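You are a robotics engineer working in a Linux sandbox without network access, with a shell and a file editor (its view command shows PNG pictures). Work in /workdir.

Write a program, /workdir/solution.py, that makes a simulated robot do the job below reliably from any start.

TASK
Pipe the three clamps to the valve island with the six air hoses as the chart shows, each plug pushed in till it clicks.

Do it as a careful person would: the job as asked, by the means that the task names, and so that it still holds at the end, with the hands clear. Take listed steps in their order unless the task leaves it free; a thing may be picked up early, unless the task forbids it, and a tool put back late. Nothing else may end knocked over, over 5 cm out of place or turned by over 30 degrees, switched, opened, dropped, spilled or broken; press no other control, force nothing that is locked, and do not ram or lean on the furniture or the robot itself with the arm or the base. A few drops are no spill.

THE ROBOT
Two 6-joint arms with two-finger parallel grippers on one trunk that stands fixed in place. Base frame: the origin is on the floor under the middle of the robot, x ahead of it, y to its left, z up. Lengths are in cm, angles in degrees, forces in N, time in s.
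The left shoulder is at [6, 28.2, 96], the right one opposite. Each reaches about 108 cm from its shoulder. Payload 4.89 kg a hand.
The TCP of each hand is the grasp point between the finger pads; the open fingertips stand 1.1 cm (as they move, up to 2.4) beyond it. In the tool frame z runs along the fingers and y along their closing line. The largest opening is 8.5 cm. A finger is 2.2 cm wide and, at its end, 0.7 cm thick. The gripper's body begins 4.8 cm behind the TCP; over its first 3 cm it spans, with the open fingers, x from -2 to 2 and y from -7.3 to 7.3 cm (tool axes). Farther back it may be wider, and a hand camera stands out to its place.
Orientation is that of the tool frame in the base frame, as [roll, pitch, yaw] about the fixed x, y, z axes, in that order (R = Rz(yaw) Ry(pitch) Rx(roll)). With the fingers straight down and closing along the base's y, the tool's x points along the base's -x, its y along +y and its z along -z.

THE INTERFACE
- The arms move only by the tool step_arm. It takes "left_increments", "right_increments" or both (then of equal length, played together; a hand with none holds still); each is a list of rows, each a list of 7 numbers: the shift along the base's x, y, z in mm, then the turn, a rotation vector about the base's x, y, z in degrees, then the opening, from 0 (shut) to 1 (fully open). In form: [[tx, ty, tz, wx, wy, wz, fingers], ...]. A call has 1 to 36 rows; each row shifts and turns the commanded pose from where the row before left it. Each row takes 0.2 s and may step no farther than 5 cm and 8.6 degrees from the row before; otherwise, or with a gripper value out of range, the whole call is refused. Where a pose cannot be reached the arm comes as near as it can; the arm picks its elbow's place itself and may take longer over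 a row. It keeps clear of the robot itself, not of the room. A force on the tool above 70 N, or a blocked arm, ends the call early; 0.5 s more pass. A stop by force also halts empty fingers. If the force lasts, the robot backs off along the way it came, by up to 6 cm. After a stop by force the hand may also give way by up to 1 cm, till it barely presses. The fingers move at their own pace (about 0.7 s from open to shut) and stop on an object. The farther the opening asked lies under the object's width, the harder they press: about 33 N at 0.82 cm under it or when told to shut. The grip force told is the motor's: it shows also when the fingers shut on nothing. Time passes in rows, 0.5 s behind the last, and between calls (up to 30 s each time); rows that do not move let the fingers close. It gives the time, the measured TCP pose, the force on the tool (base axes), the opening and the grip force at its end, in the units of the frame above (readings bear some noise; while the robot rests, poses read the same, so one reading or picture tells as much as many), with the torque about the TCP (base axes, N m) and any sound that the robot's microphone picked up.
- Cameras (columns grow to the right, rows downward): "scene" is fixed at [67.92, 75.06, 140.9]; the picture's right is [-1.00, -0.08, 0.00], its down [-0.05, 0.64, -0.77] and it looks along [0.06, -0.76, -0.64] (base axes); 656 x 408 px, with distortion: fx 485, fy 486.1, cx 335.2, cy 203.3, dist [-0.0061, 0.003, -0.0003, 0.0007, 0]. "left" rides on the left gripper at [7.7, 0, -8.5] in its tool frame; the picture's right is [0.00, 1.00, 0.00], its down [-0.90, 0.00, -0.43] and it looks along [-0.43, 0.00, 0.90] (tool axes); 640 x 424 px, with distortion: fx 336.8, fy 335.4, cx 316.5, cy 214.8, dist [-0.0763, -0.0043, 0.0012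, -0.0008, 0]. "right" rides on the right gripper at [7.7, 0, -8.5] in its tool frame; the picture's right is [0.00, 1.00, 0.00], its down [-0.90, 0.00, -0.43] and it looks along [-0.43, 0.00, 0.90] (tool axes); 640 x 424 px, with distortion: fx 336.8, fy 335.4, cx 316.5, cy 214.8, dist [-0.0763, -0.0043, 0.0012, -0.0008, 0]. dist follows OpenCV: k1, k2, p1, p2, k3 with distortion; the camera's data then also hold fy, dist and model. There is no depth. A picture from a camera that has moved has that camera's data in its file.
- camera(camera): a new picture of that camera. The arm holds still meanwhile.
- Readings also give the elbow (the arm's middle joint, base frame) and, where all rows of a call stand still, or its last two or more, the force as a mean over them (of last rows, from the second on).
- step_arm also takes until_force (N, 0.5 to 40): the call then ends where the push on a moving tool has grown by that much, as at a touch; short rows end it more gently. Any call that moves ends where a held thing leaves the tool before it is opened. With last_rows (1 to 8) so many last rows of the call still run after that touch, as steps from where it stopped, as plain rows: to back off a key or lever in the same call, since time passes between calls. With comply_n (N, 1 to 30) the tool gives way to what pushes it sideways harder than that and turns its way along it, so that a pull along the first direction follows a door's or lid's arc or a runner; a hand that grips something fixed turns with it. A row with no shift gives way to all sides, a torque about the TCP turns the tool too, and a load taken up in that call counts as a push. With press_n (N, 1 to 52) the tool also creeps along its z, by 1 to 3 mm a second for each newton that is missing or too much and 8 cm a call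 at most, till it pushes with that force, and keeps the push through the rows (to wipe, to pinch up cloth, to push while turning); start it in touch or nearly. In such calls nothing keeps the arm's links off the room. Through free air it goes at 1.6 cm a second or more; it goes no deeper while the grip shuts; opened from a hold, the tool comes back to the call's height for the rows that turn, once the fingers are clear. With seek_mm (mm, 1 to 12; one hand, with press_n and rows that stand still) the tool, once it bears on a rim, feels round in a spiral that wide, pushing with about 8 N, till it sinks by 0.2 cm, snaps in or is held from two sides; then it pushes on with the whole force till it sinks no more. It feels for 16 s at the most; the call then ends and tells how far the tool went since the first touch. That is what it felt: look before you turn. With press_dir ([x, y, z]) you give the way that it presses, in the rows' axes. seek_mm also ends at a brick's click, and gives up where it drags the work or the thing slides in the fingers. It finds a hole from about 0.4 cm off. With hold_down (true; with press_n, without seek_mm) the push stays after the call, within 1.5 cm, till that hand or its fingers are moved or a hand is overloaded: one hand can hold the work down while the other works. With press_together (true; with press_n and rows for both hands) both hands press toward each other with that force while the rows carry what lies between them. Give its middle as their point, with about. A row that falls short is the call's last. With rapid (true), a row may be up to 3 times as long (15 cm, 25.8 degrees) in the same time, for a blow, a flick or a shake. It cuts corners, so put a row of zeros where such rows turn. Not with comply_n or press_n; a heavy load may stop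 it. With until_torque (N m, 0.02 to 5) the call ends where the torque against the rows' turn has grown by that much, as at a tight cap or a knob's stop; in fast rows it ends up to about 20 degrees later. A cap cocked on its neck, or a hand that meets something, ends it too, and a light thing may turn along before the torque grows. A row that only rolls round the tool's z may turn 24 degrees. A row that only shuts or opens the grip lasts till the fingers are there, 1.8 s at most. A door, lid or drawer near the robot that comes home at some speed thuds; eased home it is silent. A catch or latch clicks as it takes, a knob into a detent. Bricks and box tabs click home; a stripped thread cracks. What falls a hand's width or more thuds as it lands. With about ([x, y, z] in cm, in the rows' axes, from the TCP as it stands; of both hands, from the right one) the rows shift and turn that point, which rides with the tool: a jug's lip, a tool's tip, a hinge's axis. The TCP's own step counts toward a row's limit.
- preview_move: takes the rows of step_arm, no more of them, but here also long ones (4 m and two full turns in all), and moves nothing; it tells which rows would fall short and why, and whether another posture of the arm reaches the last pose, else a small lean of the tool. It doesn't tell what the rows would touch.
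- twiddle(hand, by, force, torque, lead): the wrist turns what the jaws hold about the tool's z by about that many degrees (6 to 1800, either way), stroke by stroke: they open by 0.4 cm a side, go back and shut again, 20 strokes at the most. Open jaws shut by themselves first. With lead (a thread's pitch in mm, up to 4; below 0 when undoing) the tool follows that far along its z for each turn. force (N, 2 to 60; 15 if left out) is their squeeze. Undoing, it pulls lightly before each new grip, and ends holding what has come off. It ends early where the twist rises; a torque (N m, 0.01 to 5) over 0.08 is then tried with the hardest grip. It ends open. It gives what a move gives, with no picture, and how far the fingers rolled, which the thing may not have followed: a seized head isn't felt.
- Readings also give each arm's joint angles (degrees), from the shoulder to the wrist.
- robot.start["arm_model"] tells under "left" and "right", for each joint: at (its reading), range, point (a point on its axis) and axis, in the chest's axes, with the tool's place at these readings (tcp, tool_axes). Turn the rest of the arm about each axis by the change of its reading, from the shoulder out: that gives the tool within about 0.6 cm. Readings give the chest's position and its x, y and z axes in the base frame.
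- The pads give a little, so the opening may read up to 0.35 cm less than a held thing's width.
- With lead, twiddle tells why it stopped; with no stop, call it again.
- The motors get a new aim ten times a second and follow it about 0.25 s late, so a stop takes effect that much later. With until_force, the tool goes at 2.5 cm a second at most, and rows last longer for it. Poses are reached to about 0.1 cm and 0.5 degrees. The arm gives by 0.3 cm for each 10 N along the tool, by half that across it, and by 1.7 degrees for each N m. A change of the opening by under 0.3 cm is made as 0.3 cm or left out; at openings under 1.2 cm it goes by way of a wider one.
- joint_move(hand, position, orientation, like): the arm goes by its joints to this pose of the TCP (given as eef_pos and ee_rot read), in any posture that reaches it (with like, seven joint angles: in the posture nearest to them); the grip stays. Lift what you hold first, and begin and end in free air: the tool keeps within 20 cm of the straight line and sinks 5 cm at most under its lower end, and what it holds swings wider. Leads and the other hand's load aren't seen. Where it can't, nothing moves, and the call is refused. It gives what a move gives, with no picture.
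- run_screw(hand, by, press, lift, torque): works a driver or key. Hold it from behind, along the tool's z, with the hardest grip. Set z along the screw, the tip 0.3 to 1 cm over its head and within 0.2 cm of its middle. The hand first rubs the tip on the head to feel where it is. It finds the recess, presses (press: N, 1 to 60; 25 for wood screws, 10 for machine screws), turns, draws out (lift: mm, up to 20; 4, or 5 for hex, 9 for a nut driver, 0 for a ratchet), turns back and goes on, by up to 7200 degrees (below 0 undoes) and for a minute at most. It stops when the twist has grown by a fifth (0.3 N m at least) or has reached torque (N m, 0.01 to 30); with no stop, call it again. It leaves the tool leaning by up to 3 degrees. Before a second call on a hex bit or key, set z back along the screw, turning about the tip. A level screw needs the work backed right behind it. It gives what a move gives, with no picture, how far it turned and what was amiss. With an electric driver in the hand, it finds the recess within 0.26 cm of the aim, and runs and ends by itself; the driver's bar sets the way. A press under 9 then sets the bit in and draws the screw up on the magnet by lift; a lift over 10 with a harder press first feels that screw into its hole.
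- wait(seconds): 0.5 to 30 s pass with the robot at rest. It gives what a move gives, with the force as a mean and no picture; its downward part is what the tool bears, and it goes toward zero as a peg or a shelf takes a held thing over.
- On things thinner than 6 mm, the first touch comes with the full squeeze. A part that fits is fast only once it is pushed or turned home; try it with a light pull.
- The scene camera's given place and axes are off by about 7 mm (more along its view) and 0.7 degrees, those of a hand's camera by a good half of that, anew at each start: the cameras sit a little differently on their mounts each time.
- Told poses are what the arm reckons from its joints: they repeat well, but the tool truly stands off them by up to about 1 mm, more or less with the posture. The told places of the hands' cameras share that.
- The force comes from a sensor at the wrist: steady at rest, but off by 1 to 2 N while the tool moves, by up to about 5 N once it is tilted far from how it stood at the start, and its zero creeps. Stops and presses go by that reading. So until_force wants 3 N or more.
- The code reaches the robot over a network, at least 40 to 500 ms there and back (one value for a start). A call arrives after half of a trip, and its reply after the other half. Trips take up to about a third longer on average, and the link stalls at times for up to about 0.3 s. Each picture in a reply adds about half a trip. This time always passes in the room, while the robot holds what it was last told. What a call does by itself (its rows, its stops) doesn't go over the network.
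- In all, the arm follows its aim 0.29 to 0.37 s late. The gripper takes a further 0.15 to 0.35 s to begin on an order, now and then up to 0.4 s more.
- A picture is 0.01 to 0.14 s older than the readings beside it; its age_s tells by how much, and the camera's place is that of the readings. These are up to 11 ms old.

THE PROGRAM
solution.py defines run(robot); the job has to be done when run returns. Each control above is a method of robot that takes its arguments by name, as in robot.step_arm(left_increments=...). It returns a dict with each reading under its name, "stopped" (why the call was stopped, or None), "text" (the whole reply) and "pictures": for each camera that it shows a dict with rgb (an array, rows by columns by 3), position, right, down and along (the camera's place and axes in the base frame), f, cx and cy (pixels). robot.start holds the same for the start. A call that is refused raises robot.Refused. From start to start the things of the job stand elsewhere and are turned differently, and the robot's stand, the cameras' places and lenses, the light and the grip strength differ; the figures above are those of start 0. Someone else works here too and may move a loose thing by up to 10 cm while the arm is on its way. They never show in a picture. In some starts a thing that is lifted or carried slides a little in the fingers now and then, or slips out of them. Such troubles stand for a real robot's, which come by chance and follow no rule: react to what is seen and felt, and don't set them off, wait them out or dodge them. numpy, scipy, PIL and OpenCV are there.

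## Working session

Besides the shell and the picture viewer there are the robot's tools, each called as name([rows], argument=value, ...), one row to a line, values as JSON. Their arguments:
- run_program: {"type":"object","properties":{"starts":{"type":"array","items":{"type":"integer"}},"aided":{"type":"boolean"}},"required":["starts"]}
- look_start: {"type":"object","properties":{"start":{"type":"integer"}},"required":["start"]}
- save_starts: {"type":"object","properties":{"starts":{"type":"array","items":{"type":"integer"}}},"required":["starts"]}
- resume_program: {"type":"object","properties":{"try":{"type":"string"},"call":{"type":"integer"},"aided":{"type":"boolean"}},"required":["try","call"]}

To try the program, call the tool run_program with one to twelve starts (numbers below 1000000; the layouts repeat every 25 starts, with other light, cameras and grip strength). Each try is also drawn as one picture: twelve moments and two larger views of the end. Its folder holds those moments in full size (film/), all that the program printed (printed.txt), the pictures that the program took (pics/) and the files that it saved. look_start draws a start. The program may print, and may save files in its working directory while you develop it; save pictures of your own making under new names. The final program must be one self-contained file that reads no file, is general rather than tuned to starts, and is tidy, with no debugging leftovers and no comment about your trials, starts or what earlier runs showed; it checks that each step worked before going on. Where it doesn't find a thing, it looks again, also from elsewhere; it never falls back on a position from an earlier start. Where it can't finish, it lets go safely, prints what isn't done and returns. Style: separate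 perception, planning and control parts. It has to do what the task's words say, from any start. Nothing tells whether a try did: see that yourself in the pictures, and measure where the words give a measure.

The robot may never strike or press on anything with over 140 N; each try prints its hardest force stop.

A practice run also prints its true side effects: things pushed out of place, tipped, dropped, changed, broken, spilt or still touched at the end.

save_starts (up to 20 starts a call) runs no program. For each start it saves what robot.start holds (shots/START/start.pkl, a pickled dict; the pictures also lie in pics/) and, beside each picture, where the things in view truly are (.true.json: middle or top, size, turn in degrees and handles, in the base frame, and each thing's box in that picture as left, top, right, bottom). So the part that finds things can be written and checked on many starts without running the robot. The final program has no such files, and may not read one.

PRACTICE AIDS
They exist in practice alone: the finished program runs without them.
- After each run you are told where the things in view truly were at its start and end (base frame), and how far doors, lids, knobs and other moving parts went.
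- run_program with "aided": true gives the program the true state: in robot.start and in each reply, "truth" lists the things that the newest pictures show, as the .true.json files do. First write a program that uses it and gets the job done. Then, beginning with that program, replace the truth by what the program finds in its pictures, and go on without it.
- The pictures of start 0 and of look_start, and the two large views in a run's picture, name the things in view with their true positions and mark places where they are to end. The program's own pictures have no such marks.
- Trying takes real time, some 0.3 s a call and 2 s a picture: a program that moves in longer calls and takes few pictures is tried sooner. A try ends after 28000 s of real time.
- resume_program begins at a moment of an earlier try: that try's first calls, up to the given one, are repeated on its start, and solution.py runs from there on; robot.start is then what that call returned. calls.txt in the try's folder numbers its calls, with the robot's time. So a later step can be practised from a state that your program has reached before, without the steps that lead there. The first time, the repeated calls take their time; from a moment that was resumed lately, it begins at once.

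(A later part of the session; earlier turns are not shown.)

```bash
cd /workdir; cat src/80_control.py
```

```text
# ======================================================================================
# Control
# ======================================================================================

class Setback(Exception):
    """A step did not work; the program looks again and goes on."""


class GiveUp(Exception):
    """The job cannot be finished."""


class Arms:
    """Moves the two arms along straight lines, and takes their cameras' pictures."""

    MAX_ROWS, MAX_TURN = 36, 8.0

    def __init__(self, robot):
        self.robot, self.readings = robot, robot.start
        self.kinematics = {hand: Kinematics(robot.start["arm_model"][hand], robot.start) for hand in HANDS}
        self.mounts = {hand: np.zeros(6) for hand in HANDS}
        self.openings = dict.fromkeys(HANDS, FULL_OPENING)
        self.sounds = []

    def pose(self, hand):
        axes = Rotation.from_euler("xyz", self.readings[f"{hand}_ee_rot"], degrees=True).as_matrix()
        return Pose(np.array(self.readings[f"{hand}_eef_pos"], float), axes)

    def opening(self, hand):
        return self.readings[f"{hand}_opening"]

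    def force(self, hand):
        return np.array(self.readings[f"{hand}_force"], float)

    def listen(self, reply):
        if reply.get("heard"):
            self.sounds.append(str(reply["heard"]))
        return reply

    def look(self, hand):
        return View(self.listen(self.robot.camera(camera=hand))["pictures"][hand], hand, self.mounts[hand])

    def heard(self, sound):
        """Whether a sound has come since this was last asked."""
        matches = [entry for entry in self.sounds if sound in entry]
        self.sounds = [entry for entry in self.sounds if entry not in matches]
        return bool(matches)

    def rows_along(self, hand, path, step):
        """The rows that take a hand through these poses. It never turns past the back, where the wrist ends."""
        rows, pose = [], self.pose(hand)
        for goal in path:
            headings = [wrap(heading_of(end.axes[:, 1]) - 90) for end in (pose, goal)]
            halfway = Pose((pose.position + goal.position) / 2, tool_axes(np.mean(headings), 0))
            for target in (halfway, goal) if np.ptp(headings) > 160 else (goal,):
                shift, rotation = target.position - pose.position, turn_between(pose.axes, target.axes)
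                count = int(max(np.linalg.norm(shift) / step, np.linalg.norm(rotation) / self.MAX_TURN)) + 1
                rows += [[*(10 * shift / count), *(rotation / count)]] * count
                pose = target
        return rows

    def play(self, rows, **options):
        """Plays rows of increments, given by hand. Tells why they were stopped, or None."""
        length = max(map(len, rows.values()))
        for first in range(0, length, self.MAX_ROWS):
            last = min(first + self.MAX_ROWS, length)
            increments = {f"{hand}_increments": [[*map(float, row), self.openings[hand] / FULL_OPENING]
                                                 for row in (own + [[0.0] * 6] * length)[first:last]]
                          for hand, own in rows.items()}
            self.readings = self.listen(self.robot.step_arm(**increments, **options))
            if self.readings["stopped"]:
                return self.readings["stopped"]
        return None

    def travel(self, paths, step=4.5):
        """Moves through free air along paths of poses, given by hand."""
        stopped = self.play({hand: self.rows_along(hand, path, step) for hand, path in paths.items()})
        if stopped:
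            raise Setback(stopped)

    def check_arrival(self, hand, goal):
        pose = self.pose(hand)
        if np.linalg.norm(pose.position - goal.position) > 0.5 or np.linalg.norm(turn_between(pose.axes, goal.axes)) > 3:
            raise Setback(f"the {hand} hand fell short of its aim")

    def reach(self, hand, *path, step=4.5):
        """Moves one hand through free air, and makes sure that it arrives."""
        self.travel({hand: path}, step)
        self.check_arrival(hand, path[-1])

    def feel(self, hand, *path, force, step):
        """Moves a hand along a path until it meets a force. Tells whether it did."""
        return self.play({hand: self.rows_along(hand, path, step)}, until_force=force) is not None

    def seek(self, hand, way, force):
        """Feels for a hole with what the hand holds, and presses it in."""
        self.play({hand: [[0.0] * 6] * 3}, press_n=force, seek_mm=4, press_dir=[float(x) for x in way])

    def grip(self, hand, opening):
        self.openings[hand] = opening
        self.play({hand: [[0.0] * 6]})


class Fitter:
    """Does the job: finds the ports, reads the chart, and then pushes in one plug after another."""

    MAX_ROUNDS = 60
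    STANDOFF = NIPPLE_LENGTH + 2.2
    RIM_FORCE, PUSH, SNAG_FORCE, DRAG_FORCE = 12.0, 30.0, 4.5, 6.0

    def __init__(self, robot):
        self.arms = Arms(robot)
        self.scene = None
        self.attempts = {}
        self.touchdowns = {}
        self.hooked = set()

    def work(self):
        ports, views = self.find_ports()
        self.scene = Scene(ports)
        self.read_chart(views)
        self.measure_bench()
        for _ in range(self.MAX_ROUNDS):
            try:
                if self.advance():
                    return
            except Setback as setback:
                print(f"Looking again: {setback}")
                self.recover()
        raise GiveUp("too many attempts")

    def advance(self):
        """Takes the next step. Tells whether the job is done."""
        scene = self.scene
        if self.arms.heard("pop") or scene.unlatched() or not scene.free_ports():
            scene.check_seats(self.look_at_row())
            if scene.unlatched():
                self.press_home(scene.unlatched()[0])
                return False
            if not scene.free_ports():
                return True
        jobs = self.survey()
        if not jobs:
            raise Setback("a plug or its hose was not found")
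        job = min(jobs, key=lambda job: self.attempts.get(job.plug, 0) // 4)
        self.attempts[job.plug] = self.attempts.get(job.plug, 0) + 1
        self.tackle(job)
        return False

    def report(self):
        """What is still to be done."""
        if self.scene is None:
            return "no hose is fitted"
        done = [plug.port for plug in self.scene.plugs if plug.clicked]
        missing = [str(k) for k, port in enumerate(self.scene.ports, 1) if port not in done]
        return f"counted from the left, these ports have no plug clicked in: {', '.join(missing) or 'none'}"

    # ---- looking ---------------------------------------------------------------------

    def look_from(self, poses):
        self.arms.openings = dict.fromkeys(HANDS, FULL_OPENING)
        self.arms.travel({hand: [pose] for hand, pose in poses.items()})
        return [self.arms.look(hand) for hand in poses]

    def look_with_both(self, middle, spread, heading=0.0, tilt=0.0, lean=0.0):
        """Two pictures, from poses that mirror each other about a point."""
        return self.look_from({hand: Pose(middle + (0, SIDE[hand] * spread, 0),
                                          tool_axes(SIDE[hand] * heading, tilt, SIDE[hand] * lean)) for hand in HANDS})

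    def look_with_one(self, hand, pose):
        """A picture from one hand, with the other out of the way."""
        other = other_hand(hand)
        self.arms.travel({hand: [pose], other: [parked_pose(self.scene, other)]})
        return self.arms.look(hand)

    def look_at_row(self, spread=15.0):
        row = self.scene.row
        return self.look_with_both(row.point(-7, 0, row.origin[2] + 16), spread)

    def find_ports(self):
        """Gives the ports from left to right, and the pictures that show them."""
        views, row = [], None
        for x, y, z, tilt in ((62, 0, 98, 40), (72, 0, 100, 15), (58, 8, 102, 25), (66, -8, 96, 30), (50, 0, 100, 35)):
            views += self.look_with_both(np.array([x, y, z], float), 19, 0, tilt)
            row = find_port_row([ring for view in views for ring in find_rings(view)])
            if row:
                break
        else:
            raise GiveUp("the ports were not found")
        close_looks = ((-13, 0, 19, -25, 20, 0), (-12, 0, 16, 15, 20, -20), (-15, 0, 20, -10, 35, 15),
                       (-14, 6, 16, 0, 20, 0), (-14, -6, 16, 0, 20, 0), (-20, 0, 24, -10, 30, 0))
        for count, (depth, lateral, spread, heading, tilt, lean) in enumerate(close_looks, 1):
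            views += self.look_with_both(row[0] + (depth, lateral, 11), spread, heading, tilt, lean)
            if count >= 3:
                ports = locate_ports(views, self.arms.mounts)
                if [port.colour for port in ports] in (list(order) * (PORT_COUNT // 2) for order in (COLOURS, COLOURS[::-1])):
                    return ports, views
        raise GiveUp("not all twelve ports were found")

    def read_chart(self, label_views):
        scene, row = self.scene, self.scene.row
        hands = sorted(HANDS, key=lambda hand: -SIDE[hand] * row.origin[1])
        for hand, spread, depth, tilt in zip(hands * 2, (20, 15, 12.5, 24), (-10, -10, -7, -18), (68, 68, 62, 64)):
            pose = Pose(row.point(depth, 3 * SIDE[hand], row.origin[2] + 22), tool_axes(row.heading, tilt))
            scene.partner = read_piping(self.look_with_one(hand, pose), label_views, row, scene.ports)
            if scene.partner:
                return
            label_views = label_views + self.look_at_row(spread)
        raise GiveUp("the chart could not be read")

    def measure_bench(self):
        row = self.scene.row
        for depth, spread, height in ((-20, 15, 22), (-26, 15, 26), (-16, 18, 18)):
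            views = self.look_with_both(row.point(depth, 0, row.origin[2] + height), spread)
            self.scene.bench = find_bench_height(views, row, lambda points: row.local(points)[0] < -3)
            if self.scene.bench is not None:
                return
        raise GiveUp("no plugs were found on the bench")

    def survey(self):
        """Looks over the bench, from more places until the next job is beyond doubt. Gives the jobs."""
        scene = self.scene
        scene.begin_survey()
        for depth, spread, height in ((-20, 17, 36), (-29, 15, 34), (-15, 27, 30), (-18, 14, 22)):
            scene.add_overviews(self.look_with_both(scene.row.point(depth, 0, scene.bench + height), spread))
            jobs = plan_jobs(scene)
            if (len(scene.plugs) == PORT_COUNT and jobs and is_certain(scene, jobs[0])
                    and (jobs[0].plug.score > 0 or scene.votes.get(frozenset(jobs[0].hose.plugs), 0) > 7)):
                break
        return jobs

    def inspect(self, hand, plug):
        """Takes a close look at a plug."""
        heading = self.scene.row.heading + np.clip(wrap(plug.heading - self.scene.row.heading), -90, 90)
        poses = [camera_pose(plug.centre, 21, heading, tilt) for tilt in (0, 8, 16, 24)]
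        view = self.look_with_one(hand, next((pose for pose in poses if self.arms.kinematics[hand].slack(pose) >= LEAST_SLACK),
                                             poses[-1]))
        before = plug.centre
        self.scene.track([view])
        if np.linalg.norm(plug.centre - before) > 3:
            raise Setback(f"a {plug.colour} plug has moved")
        return view

    # ---- handling --------------------------------------------------------------------

    def tackle(self, job):
        """Pushes a plug in if it surely belongs there and the fingers can get at it, or else brings it into the open."""
        scene, kinematics, plug = self.scene, self.arms.kinematics, job.plug
        hand, tilts = choose_hand(scene, kinematics, plug, job.port)
        views = [self.inspect(hand, plug), *scene.views]
        lying = find_raised_plug(views[:3], plug)
        plug.centre, plug.axis = lying.centre, lying.axis
        failures = self.touchdowns.setdefault(plug, [])
        grip, taken = plan_grip(scene, kinematics, views, plug, hand, tilts, failures), plug
        direct = grip is not None and is_certain(scene, job)
        if grip is None:
            taken = plug if plug.axis @ scene.row.axis > -0.2 else replace(plug, axis=-plug.axis)
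            grip = plan_any_grip(scene, kinematics, views, taken, failures)
        patience = 1.0 + 0.2 * self.attempts[plug]
        cost = np.inf if grip is None else grip.cost + 3 * (plug in self.hooked) + 2 * (not direct)
        self.hooked.discard(plug)
        haul = plan_haul(scene, kinematics, views, job, failures) if cost > patience else None
        if haul and 0.5 * haul.cost + patience < cost:
            failures.append(haul.pose.position)
            return self.haul(haul)
        if grip is None:
            raise Setback(f"the fingers cannot get at a {plug.colour} plug")
        failures.append(grip.touchdown[0].position)
        if grip.hand != hand:
            self.approach(grip.hand, grip.touchdown[0])
        held = self.pick_up(taken, grip)
        if direct:
            return self.connect(job, grip, held)
        side = np.sign(wrap(plug.heading - scene.row.heading))
        return self.put_down(job, grip, held, scene.row.heading - (0 if taken is plug else 110 * side))

    def let_go(self):
        """Opens a hand that holds something a little, and lifts it clear."""
        for hand in HANDS:
            if self.arms.openings[hand] == 0:
                self.arms.grip(hand, max(self.arms.opening(hand) + 1.1, 1.5))
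            self.lift_clear(hand)

    def lift_clear(self, hand):
        """Lifts a hand above the work. A taut hose that clings to a finger is given slack, so that it slips off."""
        arms = self.arms
        for _ in range(6):
            pose = arms.pose(hand)
            rise = self.scene.row.origin[2] + 12 - pose.position[2]
            if rise < 1 or not arms.feel(hand, pose.moved(rise * UP), force=self.SNAG_FORCE, step=0.5):
                return
            pose, slack = arms.pose(hand), unit(arms.force(hand) * (1, 1, 0) + 0.01 * self.scene.row.axis)
            ends = [pose.moved(distance * slack) for distance in (4, 2, 1)]
            arms.feel(hand, next((end for end in ends if hand_is_clear(self.scene, end, arms.opening(hand))), pose),
                      force=2 * self.SNAG_FORCE, step=0.5)
        raise GiveUp(f"the {hand} hand is caught")

    def recover(self):
        """Lets go after a setback. What a hand holds in the air is set down first."""
        arms = self.arms
        for hand in HANDS:
            pose = arms.pose(hand)
            drop = pose.position[2] - (self.scene.bench + FINGER_REACH + 0.5)
            if arms.openings[hand] == 0 and arms.opening(hand) > 0.15 and drop > 1 and not self.scene.unlatched():
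                arms.feel(hand, pose.moved(-drop * UP), force=4, step=0.5)
        self.let_go()

    def take(self, grasp, overshoot=0.0):
        """Brings the open fingers round a thing and shuts them. Tells whether they hold something of its width."""
        arms, hand = self.arms, grasp.hand
        pose, arms.openings[hand] = grasp.touchdown
        backward = -pose.axes[:, 2]
        arms.reach(hand, *[pose.moved(9 * backward)] * 3, pose.moved(2.4 * backward), step=2.5)
        arms.feel(hand, pose.moved(-overshoot * backward), force=4, step=0.3)
        if arms.pose(hand).position[2] - pose.position[2] > 0.22:
            raise Setback("something lies under the fingers")
        if grasp.slide:
            arms.grip(hand, grasp.opening)
            arms.feel(hand, *grasp.slide[1:], grasp.pose, force=self.DRAG_FORCE, step=0.3)
        arms.grip(hand, 0.0)
        return -0.33 < arms.opening(hand) - grasp.width < 0.15

    def drag(self, hand, shift):
        """Drags what a hand holds along the bench, as far as it goes lightly."""
        start = self.arms.pose(hand)
        end = start.moved(shift)
        self.arms.feel(hand, start.moved(0.4 * UP), end.moved(0.4 * UP), force=self.DRAG_FORCE, step=0.5)

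    def approach(self, hand, pose):
        """Brings a hand high above a pose, with the other out of the way."""
        self.arms.travel({hand: [pose.moved(14 * UP)], other_hand(hand): [parked_pose(self.scene, other_hand(hand))]})

    def haul(self, grasp):
        """Drags a plug into the open by its hose."""
        self.approach(grasp.hand, grasp.pose)
        if not self.take(grasp, overshoot=0.2):
            raise Setback(f"the fingers missed a hose and closed to {self.arms.opening(grasp.hand):.2f} cm")
        self.drag(grasp.hand, grasp.shift)
        self.let_go()

    def pick_up(self, plug, grasp):
        """Grips a plug and draws it out from under other hoses. Gives its pose in the tool's frame."""
        arms, hand = self.arms, grasp.hand
        gripped = self.take(grasp)
        held = in_tool(plug, arms.pose(hand))
        if grasp.shift is not None:
            self.drag(hand, grasp.shift)
        if not gripped:
            raise Setback(f"the fingers missed a {plug.colour} plug and closed to {arms.opening(hand):.2f} cm")
        return Plug(plug.colour, held.centre * (1, 0, 1), unit(held.axis * (1, 0, 1)))

    def carry(self, hand, plug, goal):
        """Carries a held plug over the other hoses. If one holds it back, it is brought back to where it was."""
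        arms = self.arms

        def stopped_on(path):
            stopped = arms.feel(hand, *path, force=self.DRAG_FORCE, step=2.5)
            if arms.opening(hand) < BODY_RADIUS:
                raise Setback(f"a {plug.colour} plug has slipped out of the fingers")
            return stopped

        path = plan_carry(self.scene, arms.pose(hand), goal)
        if stopped_on(path) and any(map(stopped_on, plan_unhooking(self.scene, arms.pose(hand), path))):
            stopped_on(path[:1])
            self.hooked.add(plug)
            raise Setback(f"a hose holds a {plug.colour} plug back")
        arms.check_arrival(hand, goal)

    def connect(self, job, grasp, held):
        """Carries a held plug to its port and pushes it in, or else lays it down to be taken afresh."""
        self.carry(grasp.hand, job.plug, placing_pose(held, seated_plug(job.port, self.STANDOFF), grasp.tilt))
        if not self.push_in(grasp.hand, grasp.tilt, held, job.plug, job.port):
            self.put_down(job, grasp, held, self.scene.row.heading)
            raise Setback(f"a {job.plug.colour} plug did not go in")
        self.let_go()

    def push_in(self, hand, tilt, held, plug, port):
        """Lines a held plug up by sight and pushes it in. Tells whether it stays in the port."""
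        arms, seen = self.arms, held
        for _ in range(2):
            view, tool = arms.look(hand), arms.pose(hand)
            seen = find_held_plug(view, in_base(seen, tool), tool)
            if seen is None:
                return False
            seen = in_tool(seen, tool)
            slipped = (held.centre - seen.centre) @ held.axis
            if not -0.9 < slipped < 0.45 or seen.axis @ held.axis < np.cos(np.radians(12)):
                return False
            sighted = Port(port.colour, sight_port(view, port), port.axis)
            home = placing_pose(seen, seated_plug(sighted), tilt)
            arms.reach(hand, home.moved(-(NIPPLE_LENGTH + 0.5) * port.axis), step=0.6)
            self.scene.seat(plug, port)
            if arms.feel(hand, home.moved(-0.6 * port.axis), force=self.RIM_FORCE, step=0.08):
                arms.seek(hand, port.axis, self.RIM_FORCE)
            if (arms.pose(hand).position - home.position) @ port.axis > 0.45 - NIPPLE_LENGTH:
                plug.clicked = self.click_in(hand, home, port)
                return True
            self.scene.unseat(plug)
            arms.reach(hand, home.moved(-self.STANDOFF * port.axis), step=0.6)
        return False

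    def click_in(self, hand, home, port):
        """Pushes a plug that has entered its port straight on, and eases off again. Tells whether it clicked."""
        arms = self.arms
        for overshoot in (0.6, 1.1):
            pose = arms.pose(hand)
            seated = pose.moved(((home.position - pose.position) @ port.axis) * port.axis)
            arms.feel(hand, seated.moved(overshoot * port.axis), seated, force=self.PUSH, step=0.08)
            if arms.heard("snap"):
                return True
        return False

    def put_down(self, job, grasp, held, heading):
        """Lays a held plug on an open part of the bench."""
        pose = plan_put_down(self.scene, self.arms.kinematics, grasp, held, job.port, heading)
        self.carry(grasp.hand, job.plug, pose.moved(1.5 * UP))
        self.arms.feel(grasp.hand, pose, force=4, step=0.3)
        job.plug.centre = in_base(held, pose).centre
        self.let_go()

    def press_home(self, plug):
        """Takes a plug that sits in its port without being latched, and pushes it the rest of the way."""
        scene, port = self.scene, plug.port
        hand, tilts = choose_hand(scene, self.arms.kinematics, plug, port)
        tilt = tilts[0] if tilts else max(TILTS)
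        pose = plug_pose(scene, plug, tilt)
        self.approach(hand, pose)
        gap = (seated_plug(port).centre - plug.centre) @ port.axis
        if not self.take(Grasp(hand, tilt, pose, 2.6, 2 * BODY_RADIUS)):
            raise Setback(f"the fingers missed a {plug.colour} plug in its port")
        plug.clicked = self.click_in(hand, pose.moved(gap * port.axis), port) or gap < SEATED_GAP
        self.let_go()

    def withdraw(self):
        """Lets go, and takes both hands away from the work."""
        if self.scene is not None:
            self.let_go()
            self.arms.travel({hand: [parked_pose(self.scene, hand)] for hand in HANDS})


def run(robot):
    fitter = Fitter(robot)
    try:
        fitter.work()
        print("All six hoses are fitted as the chart shows.")
    except (GiveUp, Setback, robot.Refused) as reason:
        print(f"Not finished ({reason}): {fitter.report()}.")
    with contextlib.suppress(GiveUp, Setback, robot.Refused):
        fitter.withdraw()
```

```bash
cd /workdir; cat src/50_hoses.py; cat dev/hook.py dev/extra.py; cat dev/t12.py dev/state.py dev/mkresume.py
```

```text
# ---- hoses ---------------------------------------------------------------------------

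TRACE_STEP = 0.5


def hose_costs(view, colour):
    """What it costs a traced hose to pass each pixel: nothing on its colour, little where it may be hidden."""
    other = cv2.dilate(view.paint[other_colour(colour)], np.ones((3, 3), np.uint8))
    own = ramp(view.tint[colour], 0.08, 0.42)
    return ((1 - own) * (1 - 0.7 * np.maximum(other, view.hidden))).astype(np.float32)


def hose_end(view, plug, height):
    """Where a plug's hose seems to begin on a level plane, its heading there, and the length that this adds."""
    first, second = view.on_plane(view.project(np.array([plug.tail, plug.tail - plug.axis])), UP * height)
    return first, heading_of(second - first), 0.7 * (first - plug.tail) @ plug.axis


def trace_hose(view, costs, plug, others, height):
    """Follows a plug's hose by beam search. Gives the cost and the course of the best way to each other plug."""
    start, heading, extra = hose_end(view, plug, height)
    ends = [hose_end(view, other, height) for other in others]
    bends = np.array([-28.0, -16.0, -8.0, -3.0, 0.0, 3.0, 8.0, 16.0, 28.0])
    points, headings, totals = start[None], np.array([heading]), np.zeros(1)
    history, best = [], [(np.inf, 0, 0)] * len(others)
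    for step in range(1, int((HOSE_LENGTH + 8) / TRACE_STEP)):
        parents = np.repeat(np.arange(len(points)), len(bends))
        headings = (headings[:, None] + bends).ravel()
        points = points[parents] + TRACE_STEP * direction(headings)
        totals = (totals[:, None] + 0.5 * (bends / 25) ** 2).ravel() + view.at(costs, points, outside=0.3)
        order = np.argsort(totals)
        cells = np.round(np.column_stack([points[:, :2] / 0.2, headings % 360 / 8])[order]) @ (1e8, 1e3, 1)
        keep = order[np.sort(np.unique(cells, return_index=True)[1])[:900]]
        points, headings, totals = points[keep], headings[keep], totals[keep]
        history.append((points, parents[keep]))
        for k, (end, end_heading, end_extra) in enumerate(ends):
            surplus = step * TRACE_STEP - HOSE_LENGTH - extra - end_extra
            if abs(surplus) < 8:
                final = (totals + ((points - end) ** 2).sum(axis=1) / 0.4 ** 2 + (surplus / 1.5) ** 2
                         + (wrap(headings - end_heading - 180) / 30) ** 2)
                best[k] = min(best[k], (final.min(), step, final.argmin()))
    results = []
    for cost, steps, index in best:
        course = []
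        for points, parents in reversed(history[:steps]):
            course.append(points[index])
            index = parents[index]
        results.append((cost, np.array([start] + course[::-1])))
    return results


def centre_on_hose(views, colour, point, heading):
    """The middle of a hose near a traced point, where it may be off the bench, and how surely it is there."""
    across, rise = (grid.ravel() for grid in np.meshgrid(np.arange(-0.8, 0.81, 0.08), np.arange(0, 1.7, 0.2)))
    middles = point + across[:, None] * direction(heading + 90) + rise[:, None] * UP
    points = middles[:, None] + np.array([-0.8, -0.4, 0, 0.4, 0.8])[:, None] * direction(heading)
    shown = [view for view in views if view.shows(point)]
    if not shown:
        return point, 0.0
    strength = np.min([view.at(ramp(view.tint[colour], 0.1, 0.7), points).mean(axis=1) for view in shown], axis=0)
    best = np.argmax(strength - 0.1 * abs(across) - 0.08 * rise)
    return middles[best], min(view.at(view.paint[colour], points[best]).mean() for view in shown)


def occupancy(views, points):
    """How likely each point in space is in a plug or a hose: only if no picture shows it to be free."""
    return np.min([view.at(view.unsure, points, outside=1.0) for view in views], axis=0)


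def draw_beads(image, view, centres, radius, value):
    """Draws a row of balls into a picture."""
    for centre, pixel in zip(centres, view.project(centres)):
        size = radius * view.focal[0] / ((centre - view.position) @ view.axes[:, 2])
        if pixel[0] > -999:
            cv2.circle(image, tuple(int(16 * x) for x in pixel), int(16 * size), value, -1, cv2.LINE_8, 4)


class Clutter:
    """All that is near a thing to be gripped, but not that thing. The first of the pictures shows it best."""

    def __init__(self, views, colour, hose, plug, other_plugs):
        self.view, *self.others = views
        self.image = self.view.painted.copy()
        draw_beads(self.image, self.view, hose, HOSE_RADIUS + 0.2, 0)
        for other in other_plugs:
            draw_beads(self.image, self.view, np.linspace(other.tail + 0.3 * other.axis, other.centre, 8), FERRULE_RADIUS, 1)
            draw_beads(self.image, self.view, np.linspace(other.centre, other.tip - 0.2 * other.axis, 16), NIPPLE_RADIUS, 1)
        if plug:
            draw_beads(self.image, self.view, plug.centre + np.linspace(-1.1, 1.1, 12)[:, None] * plug.axis, BODY_RADIUS + 0.15, 0)
        self.image = np.max([self.image, self.view.paint[other_colour(colour)], self.view.hidden], axis=0)

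    def on_bench(self, points):
        return self.view.at(self.image, points, outside=1.0)

    def in_air(self, points):
        return np.minimum(self.on_bench(points), occupancy(self.others, points))




# ================= development hook (never part of the final file) =================
import pickle as _pickle, time as _time, traceback as _tb, builtins as _bi
_LOG = []; _TXT = []
np.set_printoptions(suppress=True, precision=2, linewidth=220)
def _say(*a):
    _TXT.append(' '.join(str(x) for x in a))
    if _LIVE: _bi.print(_TXT[-1])
_LIVE = False
def print(*a):
    _say('PRINT', *a)
def _P(p):
    return None if p is None else '%s(%.2f %.2f %.2f h%.0f p%.1f s%.2f)' % (p.colour[0], *p.centre, p.heading, np.degrees(np.arcsin(p.axis[2])), p.score)
class _Robot:
    def __init__(s, robot):
        s._r = robot; s.start = robot.start; s.Refused = robot.Refused
    def __getattr__(s, name):
        def call(**k):
            t = _time.time(); r = getattr(s._r, name)(**k)
            slim = dict(r); slim['pictures'] = {c: {a: b for a, b in p.items() if a != 'rgb'} for c, p in (r.get('pictures') or {}).items()}
            _LOG.append((name, k, slim)); n = len(_LOG)
            if name == 'camera': _say('  #%d cam %s' % (n, k['camera']))
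            else:
                hs = [h for h in HANDS if h + '_increments' in k]; opt = {a: b for a, b in k.items() if 'incr' not in a and a != 'press_dir'}
                h = hs[0] if len(hs) == 1 else None
                info = '' if h is None else '%s %s F%s o%.2f/%.0f' % (np.array(r[h + '_eef_pos']), np.array(r[h + '_ee_rot']), r[h + '_force'], r[h + '_opening'], r[h + '_finger_force'])
                went = [l for l in r['text'].split('\n') if 'since the first touch' in l]
                _say('  #%d t%.0f(%.0f) %s n%d %s %s %s %s %s' % (n, r['time'], _time.time() - t, ''.join(x[0] for x in hs), len(k[hs[0] + '_increments']) if hs else 0, opt or '', info, r.get('heard') or '', (r['stopped'] or '')[:110].replace('the force on the tool changed by as much as was asked; the commanded pose now lies', 'force'), went[0][-24:] if went else ''))
            return r
        return call
def _wrap(owner, name, before=None, after=None):
    f = owner[name] if isinstance(owner, dict) else getattr(owner, name)
    def g(*a, **k):
        if before: before(*a, **k)
        r = f(*a, **k)
        if after: after(r, *a, **k)
        return r
    if isinstance(owner, dict): owner[name] = g
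    else: setattr(owner, name, g)
_G = globals()
exec(_EXTRA)
_run = run
def run(robot):
    t = _time.time(); c = _time.process_time()
    try: _run(_Robot(robot))
    except Exception: _say('CRASH', _tb.format_exc())
    finally:
        _say('real %.0f cpu %.0f calls %d' % (_time.time() - t, _time.process_time() - c, len(_LOG)))
        if not _LIVE:
            st = dict(robot.start); st['pictures'] = {}
            _pickle.dump((st, _LOG), open('log.pkl', 'wb')); open('log.txt', 'w').write('\n'.join(_TXT) + '\n')
            _bi.print(' | '.join(l[:70] for l in _TXT if l.startswith(('PRINT', 'CRASH', 'real')))[-400:])
_wrap(Fitter, 'find_ports', after=lambda r, s: _say('ports', r[0][0].position, r[0][-1].position, s.arms.mounts))
def _pp(r, v, lv, row, P):
    got = r and [P.index(r[q]) for q in P]
    _say('chart', 'ok' if got == [4, 5, 8, 9, 0, 1, 10, 11, 2, 3, 6, 7] else got)
_wrap(_G, 'read_piping', after=_pp)
_wrap(Fitter, 'measure_bench', after=lambda r, s: _say('bench %.2f' % s.scene.bench))
def _sv(r, s):
    sc = s.scene
    _say('SURVEY', ' '.join('%d%s(%.0f,%.0f,h%.0f,%.2f)' % (sc.plugs.index(p), p.colour[0], *sc.row.local(p.centre), p.heading, p.score) for p in sc.loose()),
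         '||', ' '.join('%d-%d v%.0f m%.0f' % (*map(sc.plugs.index, h.plugs), sc.votes.get(frozenset(h.plugs), 0), min(h.margin, 99)) for c in COLOURS for h in sc.hoses(c)))
_wrap(Fitter, 'survey', after=_sv)
_SNAP = {}
def _adv(s):
    sc = s.scene; v, sc.views = sc.views, []
    _SNAP[len(_LOG)] = _pickle.dumps(([(p.colour, p.position, p.axis) for p in sc.ports], s.arms.mounts, sc.bench,
        [(p.colour, p.centre, p.axis, p.score, p.port and sc.ports.index(p.port), p.clicked) for p in sc.plugs]))
    sc.views = v
    if not _LIVE: _pickle.dump(_SNAP, open('snap.pkl', 'wb'))
_wrap(Fitter, 'advance', before=_adv)
_wrap(Fitter, 'tackle', before=lambda s, j: _say('JOB', s.scene.plugs.index(j.plug), '%s(%.1f,%.1f,h%.0f)' % (j.plug.colour[0], *s.scene.row.local(j.plug.centre), j.plug.heading), s.scene.ports.index(j.port), j.port.position))
_wrap(Fitter, 'inspect', after=lambda r, s, h, p: _say('  inspect', _P(p)))
_wrap(_G, 'find_raised_plug', after=lambda r, v, p: r is p or _say('NOTE raised %.1f' % (r.centre[2] - p.centre[2])))
_wrap(_G, 'plan_grip', after=lambda r, *a: _say('NOTE', 'nogrip' if r is None else 'c%.2f' % r.cost))
_wrap(_G, 'plan_haul', after=lambda r, sc, a, v, j, f: _say('NOTE', 'nohaul' if r is None else 'haul%.2f' % r.cost))
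_wrap(Fitter, 'haul', before=lambda s, g: _say('NOTE HAUL@(%.0f,%.0f)by(%.0f,%.0f)' % (*s.scene.row.local(g.pose.position), *g.shift[:2])))
_wrap(Fitter, 'take', before=lambda s, g, **k: (_say('  take', g.pose.position), _say('NOTE %s%d o%.1f z%.2f' % (g.hand[0], g.tilt, g.opening, g.pose.position[2] - s.scene.bench) + ('' if not g.slide else ' SLIDE%.1f/%.1f' % (-(g.slide[0].position - g.slide[1].position) @ g.slide[1].axes[:, 0], g.entry_opening)) + ('' if g.shift is None or g.width < 1 else ' BACK%.1f' % np.linalg.norm(g.shift)))))
_wrap(Fitter, 'press_home', before=lambda s, p: _say('JOB', s.scene.plugs.index(p), 'PRESS', s.scene.ports.index(p.port)))
_wrap(_G, 'plan_put_down', after=lambda r, sc, *a: _say('NOTE PUTDOWN(%.0f,%.0f)h%.0f' % (*sc.row.local(r.position), a[-1])))
_wrap(_G, 'plan_unhooking', before=lambda *a: _say('NOTE UNHOOK'))
_wrap(Fitter, 'click_in', after=lambda r, *a: r or _say('NOTE NOCLICK'))
_wrap(_G, 'find_held_plug', after=lambda r, v, e, t: _say('NOTE held', None if r is None else 'p%.0f s%.2f %.2f,%.2f,%.2f' % (np.degrees(np.arcsin(r.axis[2])), r.score, *(r.centre - e.centre))))
_wrap(_G, 'sight_port', after=lambda r, v, p: _say('  ring', r - p.position))
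_wrap(_G, 'find_seat_gap', after=lambda r, v, p: _say('NOTE', 'g-' if r is None else 'g%.2f' % r))
_wrap(Scene, 'check_seats', before=lambda s, v: _say('JOB seats'))
from state import *
import time
S=load()
for a in sys.argv[1:]:
    name,ns=a.split(':'); R=State(S,name); J={j[0]:j for j in R.jobs()}
    for n in map(int,ns.split(',')):
        t=time.time()
        _,i,port,c,d,l=J[n]; sc,close=R.at_job(n,True); sc.track([close])
        plug=min((p for p in sc.loose() if p.colour[0]==c),key=lambda p:np.linalg.norm((p.centre-sc.row.point(d,l,74.7))))
        hose=[h for h in sc.hoses(plug.colour) if plug in h.plugs][0]
        views=[close,*sc.views]; g=S.plan_haul(sc,R.kin,views,S.Job(plug,sc.ports[port],hose),[])
        hand,tilts=S.choose_hand(sc,R.kin,plug,sc.ports[port]); gg=S.plan_grip(sc,R.kin,views,plug,hand,tilts,[])
        print(name,n,(d,l),'haul',g and (round(g.cost,2),np.round(sc.row.local(g.pose.position)),g.shift[:2]),'grip',gg and (round(gg.cost,2),gg.tilt,len(gg.slide)),tilts,'%.1fs'%(time.time()-t))
# scene state of a run at an `advance` (from snap.pkl), for the current sources
import sys,pickle,glob,re,numpy as np,cv2
sys.path.insert(0,'/workdir/dev')
from lib import load
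from pics import files
class State:
    def __init__(s,S,name):
        s.S=S; s.d=glob.glob('/workdir/runs/'+name)[0]; s.start,s.L=pickle.load(open(s.d+'/log.pkl','rb')); s.F=files(s.d)
        s.snap=pickle.load(open(s.d+'/snap.pkl','rb')); s.V={}
        s.mounts=pickle.loads(s.snap[min(s.snap)])[1]
        s.kin={h:S.Kinematics(s.start['arm_model'][h],s.start) for h in S.HANDS}
        s.text=open(s.d+'/log.txt').read().split('\n')
    def view(s,n):
        if n not in s.V:
            _,k,r=s.L[n-1]; h=k['camera']
            s.V[n]=s.S.View(dict(r['pictures'][h],rgb=cv2.imread(s.F[n])[...,::-1].copy()),h,s.mounts[h])
        return s.V[n]
    def scene(s,n):
        """scene at the last advance before call n, and that call count"""
        S=s.S; k=max(c for c in s.snap if c<n); ports,_,bench,plugs=pickle.loads(s.snap[k])
        sc=S.Scene([S.Port(*p) for p in ports]); sc.bench=bench
        sc.partner={p:sc.ports[j] for p,j in zip(sc.ports,[4,5,8,9,0,1,10,11,2,3,6,7])}
        sc.plugs=[S.Plug(c,ce,ax,score,None if port is None else sc.ports[port],cl) for c,ce,ax,score,port,cl in plugs]
        return sc,k
    def jobs(s):
        """(call of the last overview, plug index, port index, colour, depth, lateral) of each job"""
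        out=[]; n=0
        for l in s.text:
            w=l.split()
            if w and w[0].startswith('#'): n=int(w[0][1:])
            m=re.match(r'JOB (\d+) ([rb])\((\S+),(\S+),h(\S+)\) (\d+)',l)
            if m: out.append((n,int(m[1]),int(m[6]),m[2],float(m[3]),float(m[4])))
        return out
    def at_job(s,n,trace=False):
        """scene after the survey that ends with call n, and the close view"""
        sc,k=s.scene(n); cams=[c for c in sorted(s.F) if k<c<=n]
        views=[s.view(c) for c in cams]
        if trace: sc.add_overviews(views)
        else: sc.views=views; sc.track(views)
        close=s.view(min(c for c in s.F if c>n))
        return sc,close
# mkresume.py RUN CALL : extra2.py that makes the program go on from the advance at that call
import sys,pickle,glob
d=glob.glob('/workdir/runs/'+sys.argv[1])[0]; snap=pickle.load(open(d+'/snap.pkl','rb')); k=max(c for c in snap if c<=int(sys.argv[2]))
st=pickle.load(open(d+'/log.pkl','rb'))[0]; keep={a:st[a] for a in ('arm_model','chest position','chest axes')}
open('/workdir/dev/extra2.py','w').write('''
_ST = _pickle.loads(%r); _PORTS, _MOUNTS, _BENCH, _PLUGS = _pickle.loads(%r)
_init = Arms.__init__
def _i(s, robot):
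    robot.start = dict(robot.start, **_ST); _init(s, robot); s.mounts.update(_MOUNTS)
Arms.__init__ = _i
def _ports(s): return [Port(*p) for p in _PORTS], []
def _chart(s, v):
    sc = s.scene; sc.partner = {p: sc.ports[j] for p, j in zip(sc.ports, [4,5,8,9,0,1,10,11,2,3,6,7])}; sc.bench = _BENCH
    sc.plugs = [Plug(c, ce, ax, score, None if port is None else sc.ports[port], cl) for c, ce, ax, score, port, cl in _PLUGS]
Fitter.find_ports = _ports; Fitter.read_chart = _chart; Fitter.measure_bench = lambda s: None
Fitter.MAX_ROUNDS = %d
''' % (pickle.dumps(keep), snap[k], int(sys.argv[3]) if len(sys.argv)>3 else 12)); print('resume at call',k)
```

```bash
cd /workdir; cat src/40_plugs.py; cat dev/mp.py dev/t10.py dev/edit.py dev/build.sh
```

```text
# ---- plugs ---------------------------------------------------------------------------

LEAD_STEP = 0.25


@dataclass(eq=False)
class Plug:
    """A plug by the middle of its coloured body and its axis, which points to the nipple."""
    colour: str
    centre: np.ndarray
    axis: np.ndarray
    score: float = 1.0
    port: Port = None
    clicked: bool = False

    @property
    def heading(self):
        return heading_of(self.axis)

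    @property
    def tip(self):
        return self.centre + self.axis * (BODY_LENGTH / 2 + NIPPLE_LENGTH)

    @property
    def tail(self):
        return self.centre - self.axis * (BODY_LENGTH / 2 + FERRULE_LENGTH)


def seated_plug(port, gap=0.0):
    return Plug(port.colour, port.position - port.axis * (BODY_LENGTH / 2 + gap), port.axis)


def facing_axes(view, centre, axis):
    """Two unit vectors across a plug's axis: towards the camera, and sideways to it."""
    side = unit(np.cross(axis, view.position - centre))
    return np.cross(side, axis), side


def plug_likeness(view, colour, centres, axes):
    """How well plugs at these poses match the picture: a coloured body between two steel ends."""
    near, side = facing_axes(view, centres, axes)
    half = BODY_LENGTH / 2

    def share(image, stations, radius, angles):
        t, a = (grid.ravel() for grid in np.meshgrid(stations, np.radians(angles)))
        frame = np.stack([axes, near, side], axis=-2)
        offsets = np.stack([t, radius * np.cos(a), radius * np.sin(a)], axis=-1)
        return view.at(image, centres[..., None, :] + offsets @ frame).mean(axis=-1)

    own, likely = view.paint[colour], view.likely[colour]
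    body = share(likely, np.linspace(0.25 - half, half - 0.25, 5), BODY_RADIUS, (-52, -20, 20, 52))
    ferrule = share(own, [-half - 0.5 * FERRULE_LENGTH], FERRULE_RADIUS, (-50, 0, 50))
    nose = share(own, [half + 0.35, half + 0.7], BODY_RADIUS, (-45, 0, 45))
    flanks = share(own, (-0.9, 0.0, 0.9), BODY_RADIUS + 0.4, (-90, 90))
    hose = share(likely, -half - FERRULE_LENGTH - np.array([0.45, 0.8, 1.15]), HOSE_RADIUS, [0])
    return body - 0.35 * ferrule - 0.35 * nose - 0.3 * flanks + 0.25 * (hose - 1)


def find_lead(view, plug):
    """Points along the first stretch of a plug's hose, LEAD_STEP apart, and how well the picture bears them out."""
    kinks, bends = (grid.reshape(-1, 1) for grid in np.meshgrid(np.arange(-8, 8.1, 2), np.arange(-9, 9.1, 0.75)))
    lengths = np.arange(0, 6, LEAD_STEP)
    ways = direction(plug.heading + 180 + kinks + bends * lengths)
    sag = (BODY_RADIUS - HOSE_RADIUS) * ramp(lengths, 0.5, 6)[:, None] * UP
    leads = plug.tail + LEAD_STEP * (np.cumsum(ways, axis=1) - ways) - sag
    shares = np.mean([view.at(view.likely[plug.colour], leads + side * np.cross(UP, ways), outside=0.5)
                      for side in (-0.2, 0, 0.2)], axis=0)
    scores = np.average(shares, axis=1, weights=8 - lengths) - 0.004 * (abs(kinks) + abs(bends))[:, 0]
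    return leads[scores.argmax()], scores.max()


def outline_of(view, plug):
    """Points on the edge of a plug's coloured body, with their outward directions."""
    near, side = facing_axes(view, plug.centre, plug.axis)
    sight = view.position - plug.centre
    graze = BODY_RADIUS / (sight @ near)
    points, outward = [], []
    for sign in (-1, 1):
        rim = graze * near + sign * np.sqrt(1 - graze ** 2) * side
        for station in np.linspace(-0.25, 0.4, 7) * BODY_LENGTH:
            points.append(plug.centre + station * plug.axis + BODY_RADIUS * rim)
            outward.append(rim)
    for sign, stub in ((-1, FERRULE_RADIUS), (1, NIPPLE_RADIUS)):
        radius = stub if sign * (sight @ plug.axis) > BODY_LENGTH / 2 else BODY_RADIUS
        for angle in np.radians([-36, -18, 0, 18, 36]):
            points.append(plug.centre + sign * (BODY_LENGTH / 2 - BODY_BEVEL) * plug.axis
                          + radius * (np.cos(angle) * near + np.sin(angle) * side))
            outward.append(sign * plug.axis)
    return np.array(points), np.array(outward)


def find_edges(view, plug, reach):
    """Where the body's colour ends along each outward line: pixels, image normals, and which were found."""
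    points, outward = outline_of(view, plug)
    pixels = view.project(points)
    normals = unit(view.project(points + 0.1 * outward) - pixels)
    scale = view.focal[0] / np.linalg.norm(plug.centre - view.position)
    steps = np.linspace(-1, 1, 41) * max(3.0, reach * scale)
    lines = pixels[:, None] + steps[:, None] * normals[:, None]
    profiles = view.sample(view.tint[plug.colour], lines)
    offsets, found = find_fall(profiles, steps, 0.55 * max(np.percentile(profiles[:, :15], 75), 0.4))
    return pixels + offsets[:, None] * normals, normals, found


def fit_plug(views, guess, spread, frame=None, start=(0, 0, 0, 0, 0), width_slack=0.6):
    """Fits a plug's pose to the edges of its body.

    `spread` says how far the guess may be off: along the three axes of `frame` (by default ahead,
    sideways and up), in heading and in pitch. The fit begins at the offsets `start`. The body may seem
    `width_slack` pixels too wide or narrow. The result's score is the share of edges that agree.
    """
    if frame is None:
        frame = turn([0, 0, guess.heading])
    on_side = np.arange(24) < 14

    def posed(x):
        axis = turn(frame[:, 2] * x[3]) @ turn(frame[:, 1] * -x[4]) @ guess.axis
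        return Plug(guess.colour, guess.centre + frame @ x[:3], axis)

    def errors(x, edges):
        plug, swell = posed(x), np.where(on_side, x[5], x[6])
        return np.concatenate([(((view.project(outline_of(view, plug)[0]) - pixels) * normals).sum(axis=1) + swell)[found]
                               for view, (pixels, normals, found) in zip(views, edges)])

    x, prior = np.array([*start, 0.0, 0.0]), np.array([*spread, width_slack, 0.6])
    for reach in (0.6, 0.35):
        edges = [find_edges(view, posed(x), reach) for view in views]
        for _ in range(3):
            error = errors(x, edges)
            slope = np.array([(errors(x + step, edges) - error) / 0.01 for step in 0.01 * np.eye(len(x))]).T
            weight = 1 / (0.7 ** 2 + error ** 2 / 2)
            x = x - np.linalg.solve(slope.T * weight @ slope + np.diag(prior ** -2),
                                    slope.T * weight @ error + x / prior ** 2)
    plug = posed(x)
    plug.score = (abs(errors(x, edges)) < 1.5).sum() / (len(on_side) * len(views))
    return plug


def find_plugs(view, axis_height, allowed):
    """The plugs that lie on the bench in a picture, where `allowed` (a test of points) lets them be."""
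    depth = cv2.distanceTransform((view.painted > 0.5).astype(np.uint8), cv2.DIST_L2, 5)
    rows, columns = np.nonzero(depth >= 2.0)
    if not len(rows):
        return []
    points = view.on_plane(np.stack([columns, rows], axis=1), UP * axis_height)
    sight = points - view.position
    ranges = np.linalg.norm(sight, axis=1)
    keep = (depth[rows, columns] * ranges / view.focal[0] > 0.47) & (sight @ view.axes[:, 2] > 0) & (ranges < 75)
    points = points[keep & allowed(points)]
    points = np.unique(np.round(points / 0.25) * 0.25 * (1, 1, 0) + UP * axis_height, axis=0)
    headings = np.arange(-180.0, 180.0, 10.0)
    found = []
    for colour in COLOURS:
        nearby = cv2.dilate(view.paint[colour], np.ones((9, 9), np.uint8))
        spots = points[view.at(nearby, points) > 0.5]
        if not len(spots):
            continue
        centres, axes = np.broadcast_arrays(spots[:, None], direction(headings)[None])
        scores = plug_likeness(view, colour, centres, axes)
        found += [Plug(colour, spots[k], direction(headings[scores[k].argmax()]), scores[k].max())
                  for k in np.flatnonzero(scores.max(axis=1) > 0.45)]
    plugs = []
    for plug in sorted(found, key=lambda p: -p.score):
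        if all(abs((plug.centre - p.centre) @ p.axis) > 2.4
               or np.linalg.norm(np.cross(plug.centre - p.centre, p.axis)) > 1.2 for p in plugs):
            plugs.append(plug)
    for plug in plugs:
        fitted = fit_plug([view], plug, (0.3, 0.2, 0.001, 8.0, 0.01))
        plug.centre, plug.axis = fitted.centre, fitted.axis
        if find_lead(view, Plug(plug.colour, plug.centre, -plug.axis))[1] > find_lead(view, plug)[1] + 0.1:
            plug.axis = -plug.axis
    return plugs


def find_held_plug(view, expected, tool):
    """The plug between the fingers, which may have slid or swung from where it was gripped; None if it is gone."""
    hinge = tool.axes[:, 1]
    frame = np.column_stack([expected.axis, hinge, np.cross(expected.axis, hinge)])
    ahead, swing = (grid.ravel() for grid in np.meshgrid(np.arange(-2.0, 2.0, 0.1), np.arange(-30, 41, 5.0)))
    scores = plug_likeness(view, expected.colour, expected.centre + ahead[:, None] * expected.axis,
                           turn(-swing[:, None] * hinge) @ expected.axis)
    best = np.argmax(scores - 0.03 * abs(ahead) - 0.001 * abs(swing))
    fits = [fit_plug([view], expected, (0.25, 0.15, 0.06, 0.5, 1.0), frame, width_slack=3),
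            fit_plug([view], expected, (0.4, 0.15, 0.2, 0.5, 15.0), frame, (ahead[best], 0, 0, 0, swing[best]), 3)]
    plug = fits[1] if fits[1].score > fits[0].score + 0.1 else fits[0]
    hose = view.at(view.likely[plug.colour], plug.tail - np.array([0.3, 0.55, 0.8])[:, None] * plug.axis).mean()
    return plug if plug.score > 0.55 and hose > 0.5 else None


def find_raised_plug(views, plug):
    """A plug's pose from several pictures if they agree that it lies on something, else the plug as it is."""
    fitted = fit_plug(views, plug, (0.3, 0.2, 0.4, 3.0, 8.0))
    raised = fitted.centre[2] > plug.centre[2] + 0.25
    return fitted if raised and fitted.score > 0.7 else plug


def find_seat_gap(views, port):
    """How far the plug in a port stands out from its seat; None if there is no plug."""
    gaps = np.arange(-0.1, NIPPLE_LENGTH + 0.3, 0.05)
    centres = seated_plug(port).centre - gaps[:, None] * port.axis
    axes = np.broadcast_to(port.axis, centres.shape)
    scores = np.mean([plug_likeness(view, port.colour, centres, axes) for view in views], axis=0)
    if scores.max() < 0.45:
        return None
    fitted = fit_plug(views, seated_plug(port, gaps[scores.argmax()]), (0.3, 0.1, 0.02, 1.0, 1.0))
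    return (seated_plug(port).centre - fitted.centre) @ port.axis


def find_bench_height(views, row, allowed):
    """The height of the bench top, from the plugs that lie on it, seen in two pictures."""
    depth, lateral = np.meshgrid(np.arange(-30, -3, 0.3), np.arange(-30, 30, 0.15))
    heights = row.origin[2] - np.arange(0.5, 9.0, 0.15)
    agreement = [np.prod([view.at(view.painted, row.point(depth, lateral, height)) for view in views], axis=0).sum()
                 for height in heights]
    rough = heights[np.argmax(agreement)] + BODY_RADIUS - HOSE_RADIUS
    fits = [fit_plug(views, plug, (0.5, 0.5, 0.5, 8.0, 0.01))
            for view in views for plug in find_plugs(view, rough, allowed)]
    heights = [plug.centre[2] for plug in fits if plug.score > 0.8]
    return np.median(heights) - BODY_RADIUS if len(heights) >= 3 else None


# mp.py RUN:n[,n] ... [o|c]: pictures from several runs in one sheet
import sys,glob,cv2,numpy as np
sys.path.insert(0,'/workdir/dev')
from pics import files
ims=[]
for a in sys.argv[1:]:
    run,ns=a.split(':'); d=glob.glob('/workdir/runs/'+run)[0]; F=files(d)
    for n in ns.split(','):
        n=min(c for c in F if c>=int(n)); im=cv2.imread(F[n])[::-1,::-1][90:,90:550].copy()
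        cv2.putText(im,'%s #%d'%(run.split('start')[1],n),(5,im.shape[0]-8),0,0.6,(0,255,0),2); ims.append(im)
n=min(len(ims),4 if len(ims) not in (5,6,9) else 3)
while len(ims)%n: ims.append(ims[0]*0)
cv2.imwrite('/workdir/v/a.png',np.vstack([np.hstack(ims[i:i+n]) for i in range(0,len(ims),n)]))
# draw the planned grips: RUN:n,n ...
from state import *
S=load(); ims=[]
for a in sys.argv[1:]:
    name,ns=a.split(':'); R=State(S,name); J={j[0]:j for j in R.jobs()}
    for n in map(int,ns.split(',')):
        _,i,port,c,d,l=J[n]; sc,close=R.at_job(n); sc.track([close])
        plug=min((p for p in sc.loose() if p.colour[0]==c),key=lambda p:np.linalg.norm((p.centre-sc.row.point(d,l,74.7))))
        views=[close,*sc.views]; ly=S.find_raised_plug(views[:3],plug); plug.centre,plug.axis=ly.centre,ly.axis
        hand,tilts=S.choose_hand(sc,R.kin,plug,sc.ports[port]); g=S.plan_grip(sc,R.kin,views,plug,hand,tilts,[])
        im=close.rgb[...,::-1].copy(); P=lambda p: np.round(close.project(p)).astype(np.int32)
        cv2.polylines(im,[P(S.find_lead(close,plug)[0])],False,(255,255,255),1); cv2.line(im,P(plug.centre),P(plug.tip),(0,255,255),1)
        if g:
            for (pose,o),col in (((g.pose,g.opening),(0,255,0)),(g.touchdown,(0,255,255))):
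                for sg in (-1,1):
                    q=np.array([[x,sg*y,2.35] for x,y in((-1.1,o/2),(1.1,o/2),(1.1,o/2+.7),(-1.1,o/2+.7))])@pose.axes.T+pose.position
                    cv2.polylines(im,[P(q)],True,col,1)
        u,w=P(plug.centre); im=cv2.copyMakeBorder(im,200,200,200,200,0)[w+200-135:w+200+135,u+200-100:u+200+100][::-1,::-1].copy()
        cv2.putText(im,'%s#%d s%.2f %s'%(name.split('start')[1],n,plug.score,'none' if g is None else 'c%.2f'%g.cost),(2,14),0,0.45,(0,255,0),1)
        if g: cv2.putText(im,'t%d z%.2f b%.1f'%(g.tilt,g.pose.position[2]-sc.bench,0 if g.shift is None else np.linalg.norm(g.shift)),(2,264),0,0.45,(0,255,0),1)
        ims.append(im)
while len(ims)%9: ims.append(ims[0]*0)
cv2.imwrite('/workdir/v/a.png',np.vstack([np.hstack(ims[i:i+9]) for i in range(0,len(ims),9)]))
def sub(p,a,b,n=1):
    p='/workdir/src/'+p; s=open(p).read(); assert s.count(a)==n,(p,a[:60],s.count(a)); open(p,'w').write(s.replace(a,b))
def between(p,a,b,new):
    p='/workdir/src/'+p; s=open(p).read(); i=s.index(a); j=s.index(b,i) if b else len(s); open(p,'w').write(s[:i]+new+s[j:])
#!/bin/bash
# build.sh [final]
cd /workdir
cat src/*.py > solution.py
if [ "$1" != final ]; then
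  python3 - <<'PY'
import os
e=open('/workdir/dev/extra.py').read()
if os.path.exists('/workdir/dev/extra2.py'): e+=open('/workdir/dev/extra2.py').read()
open('/workdir/solution.py','a').write('\n_EXTRA = '+repr(e)+open('/workdir/dev/hook.py').read())
PY
fi
python3 -c "import ast;ast.parse(open('/workdir/solution.py').read())" && wc -l solution.py
```

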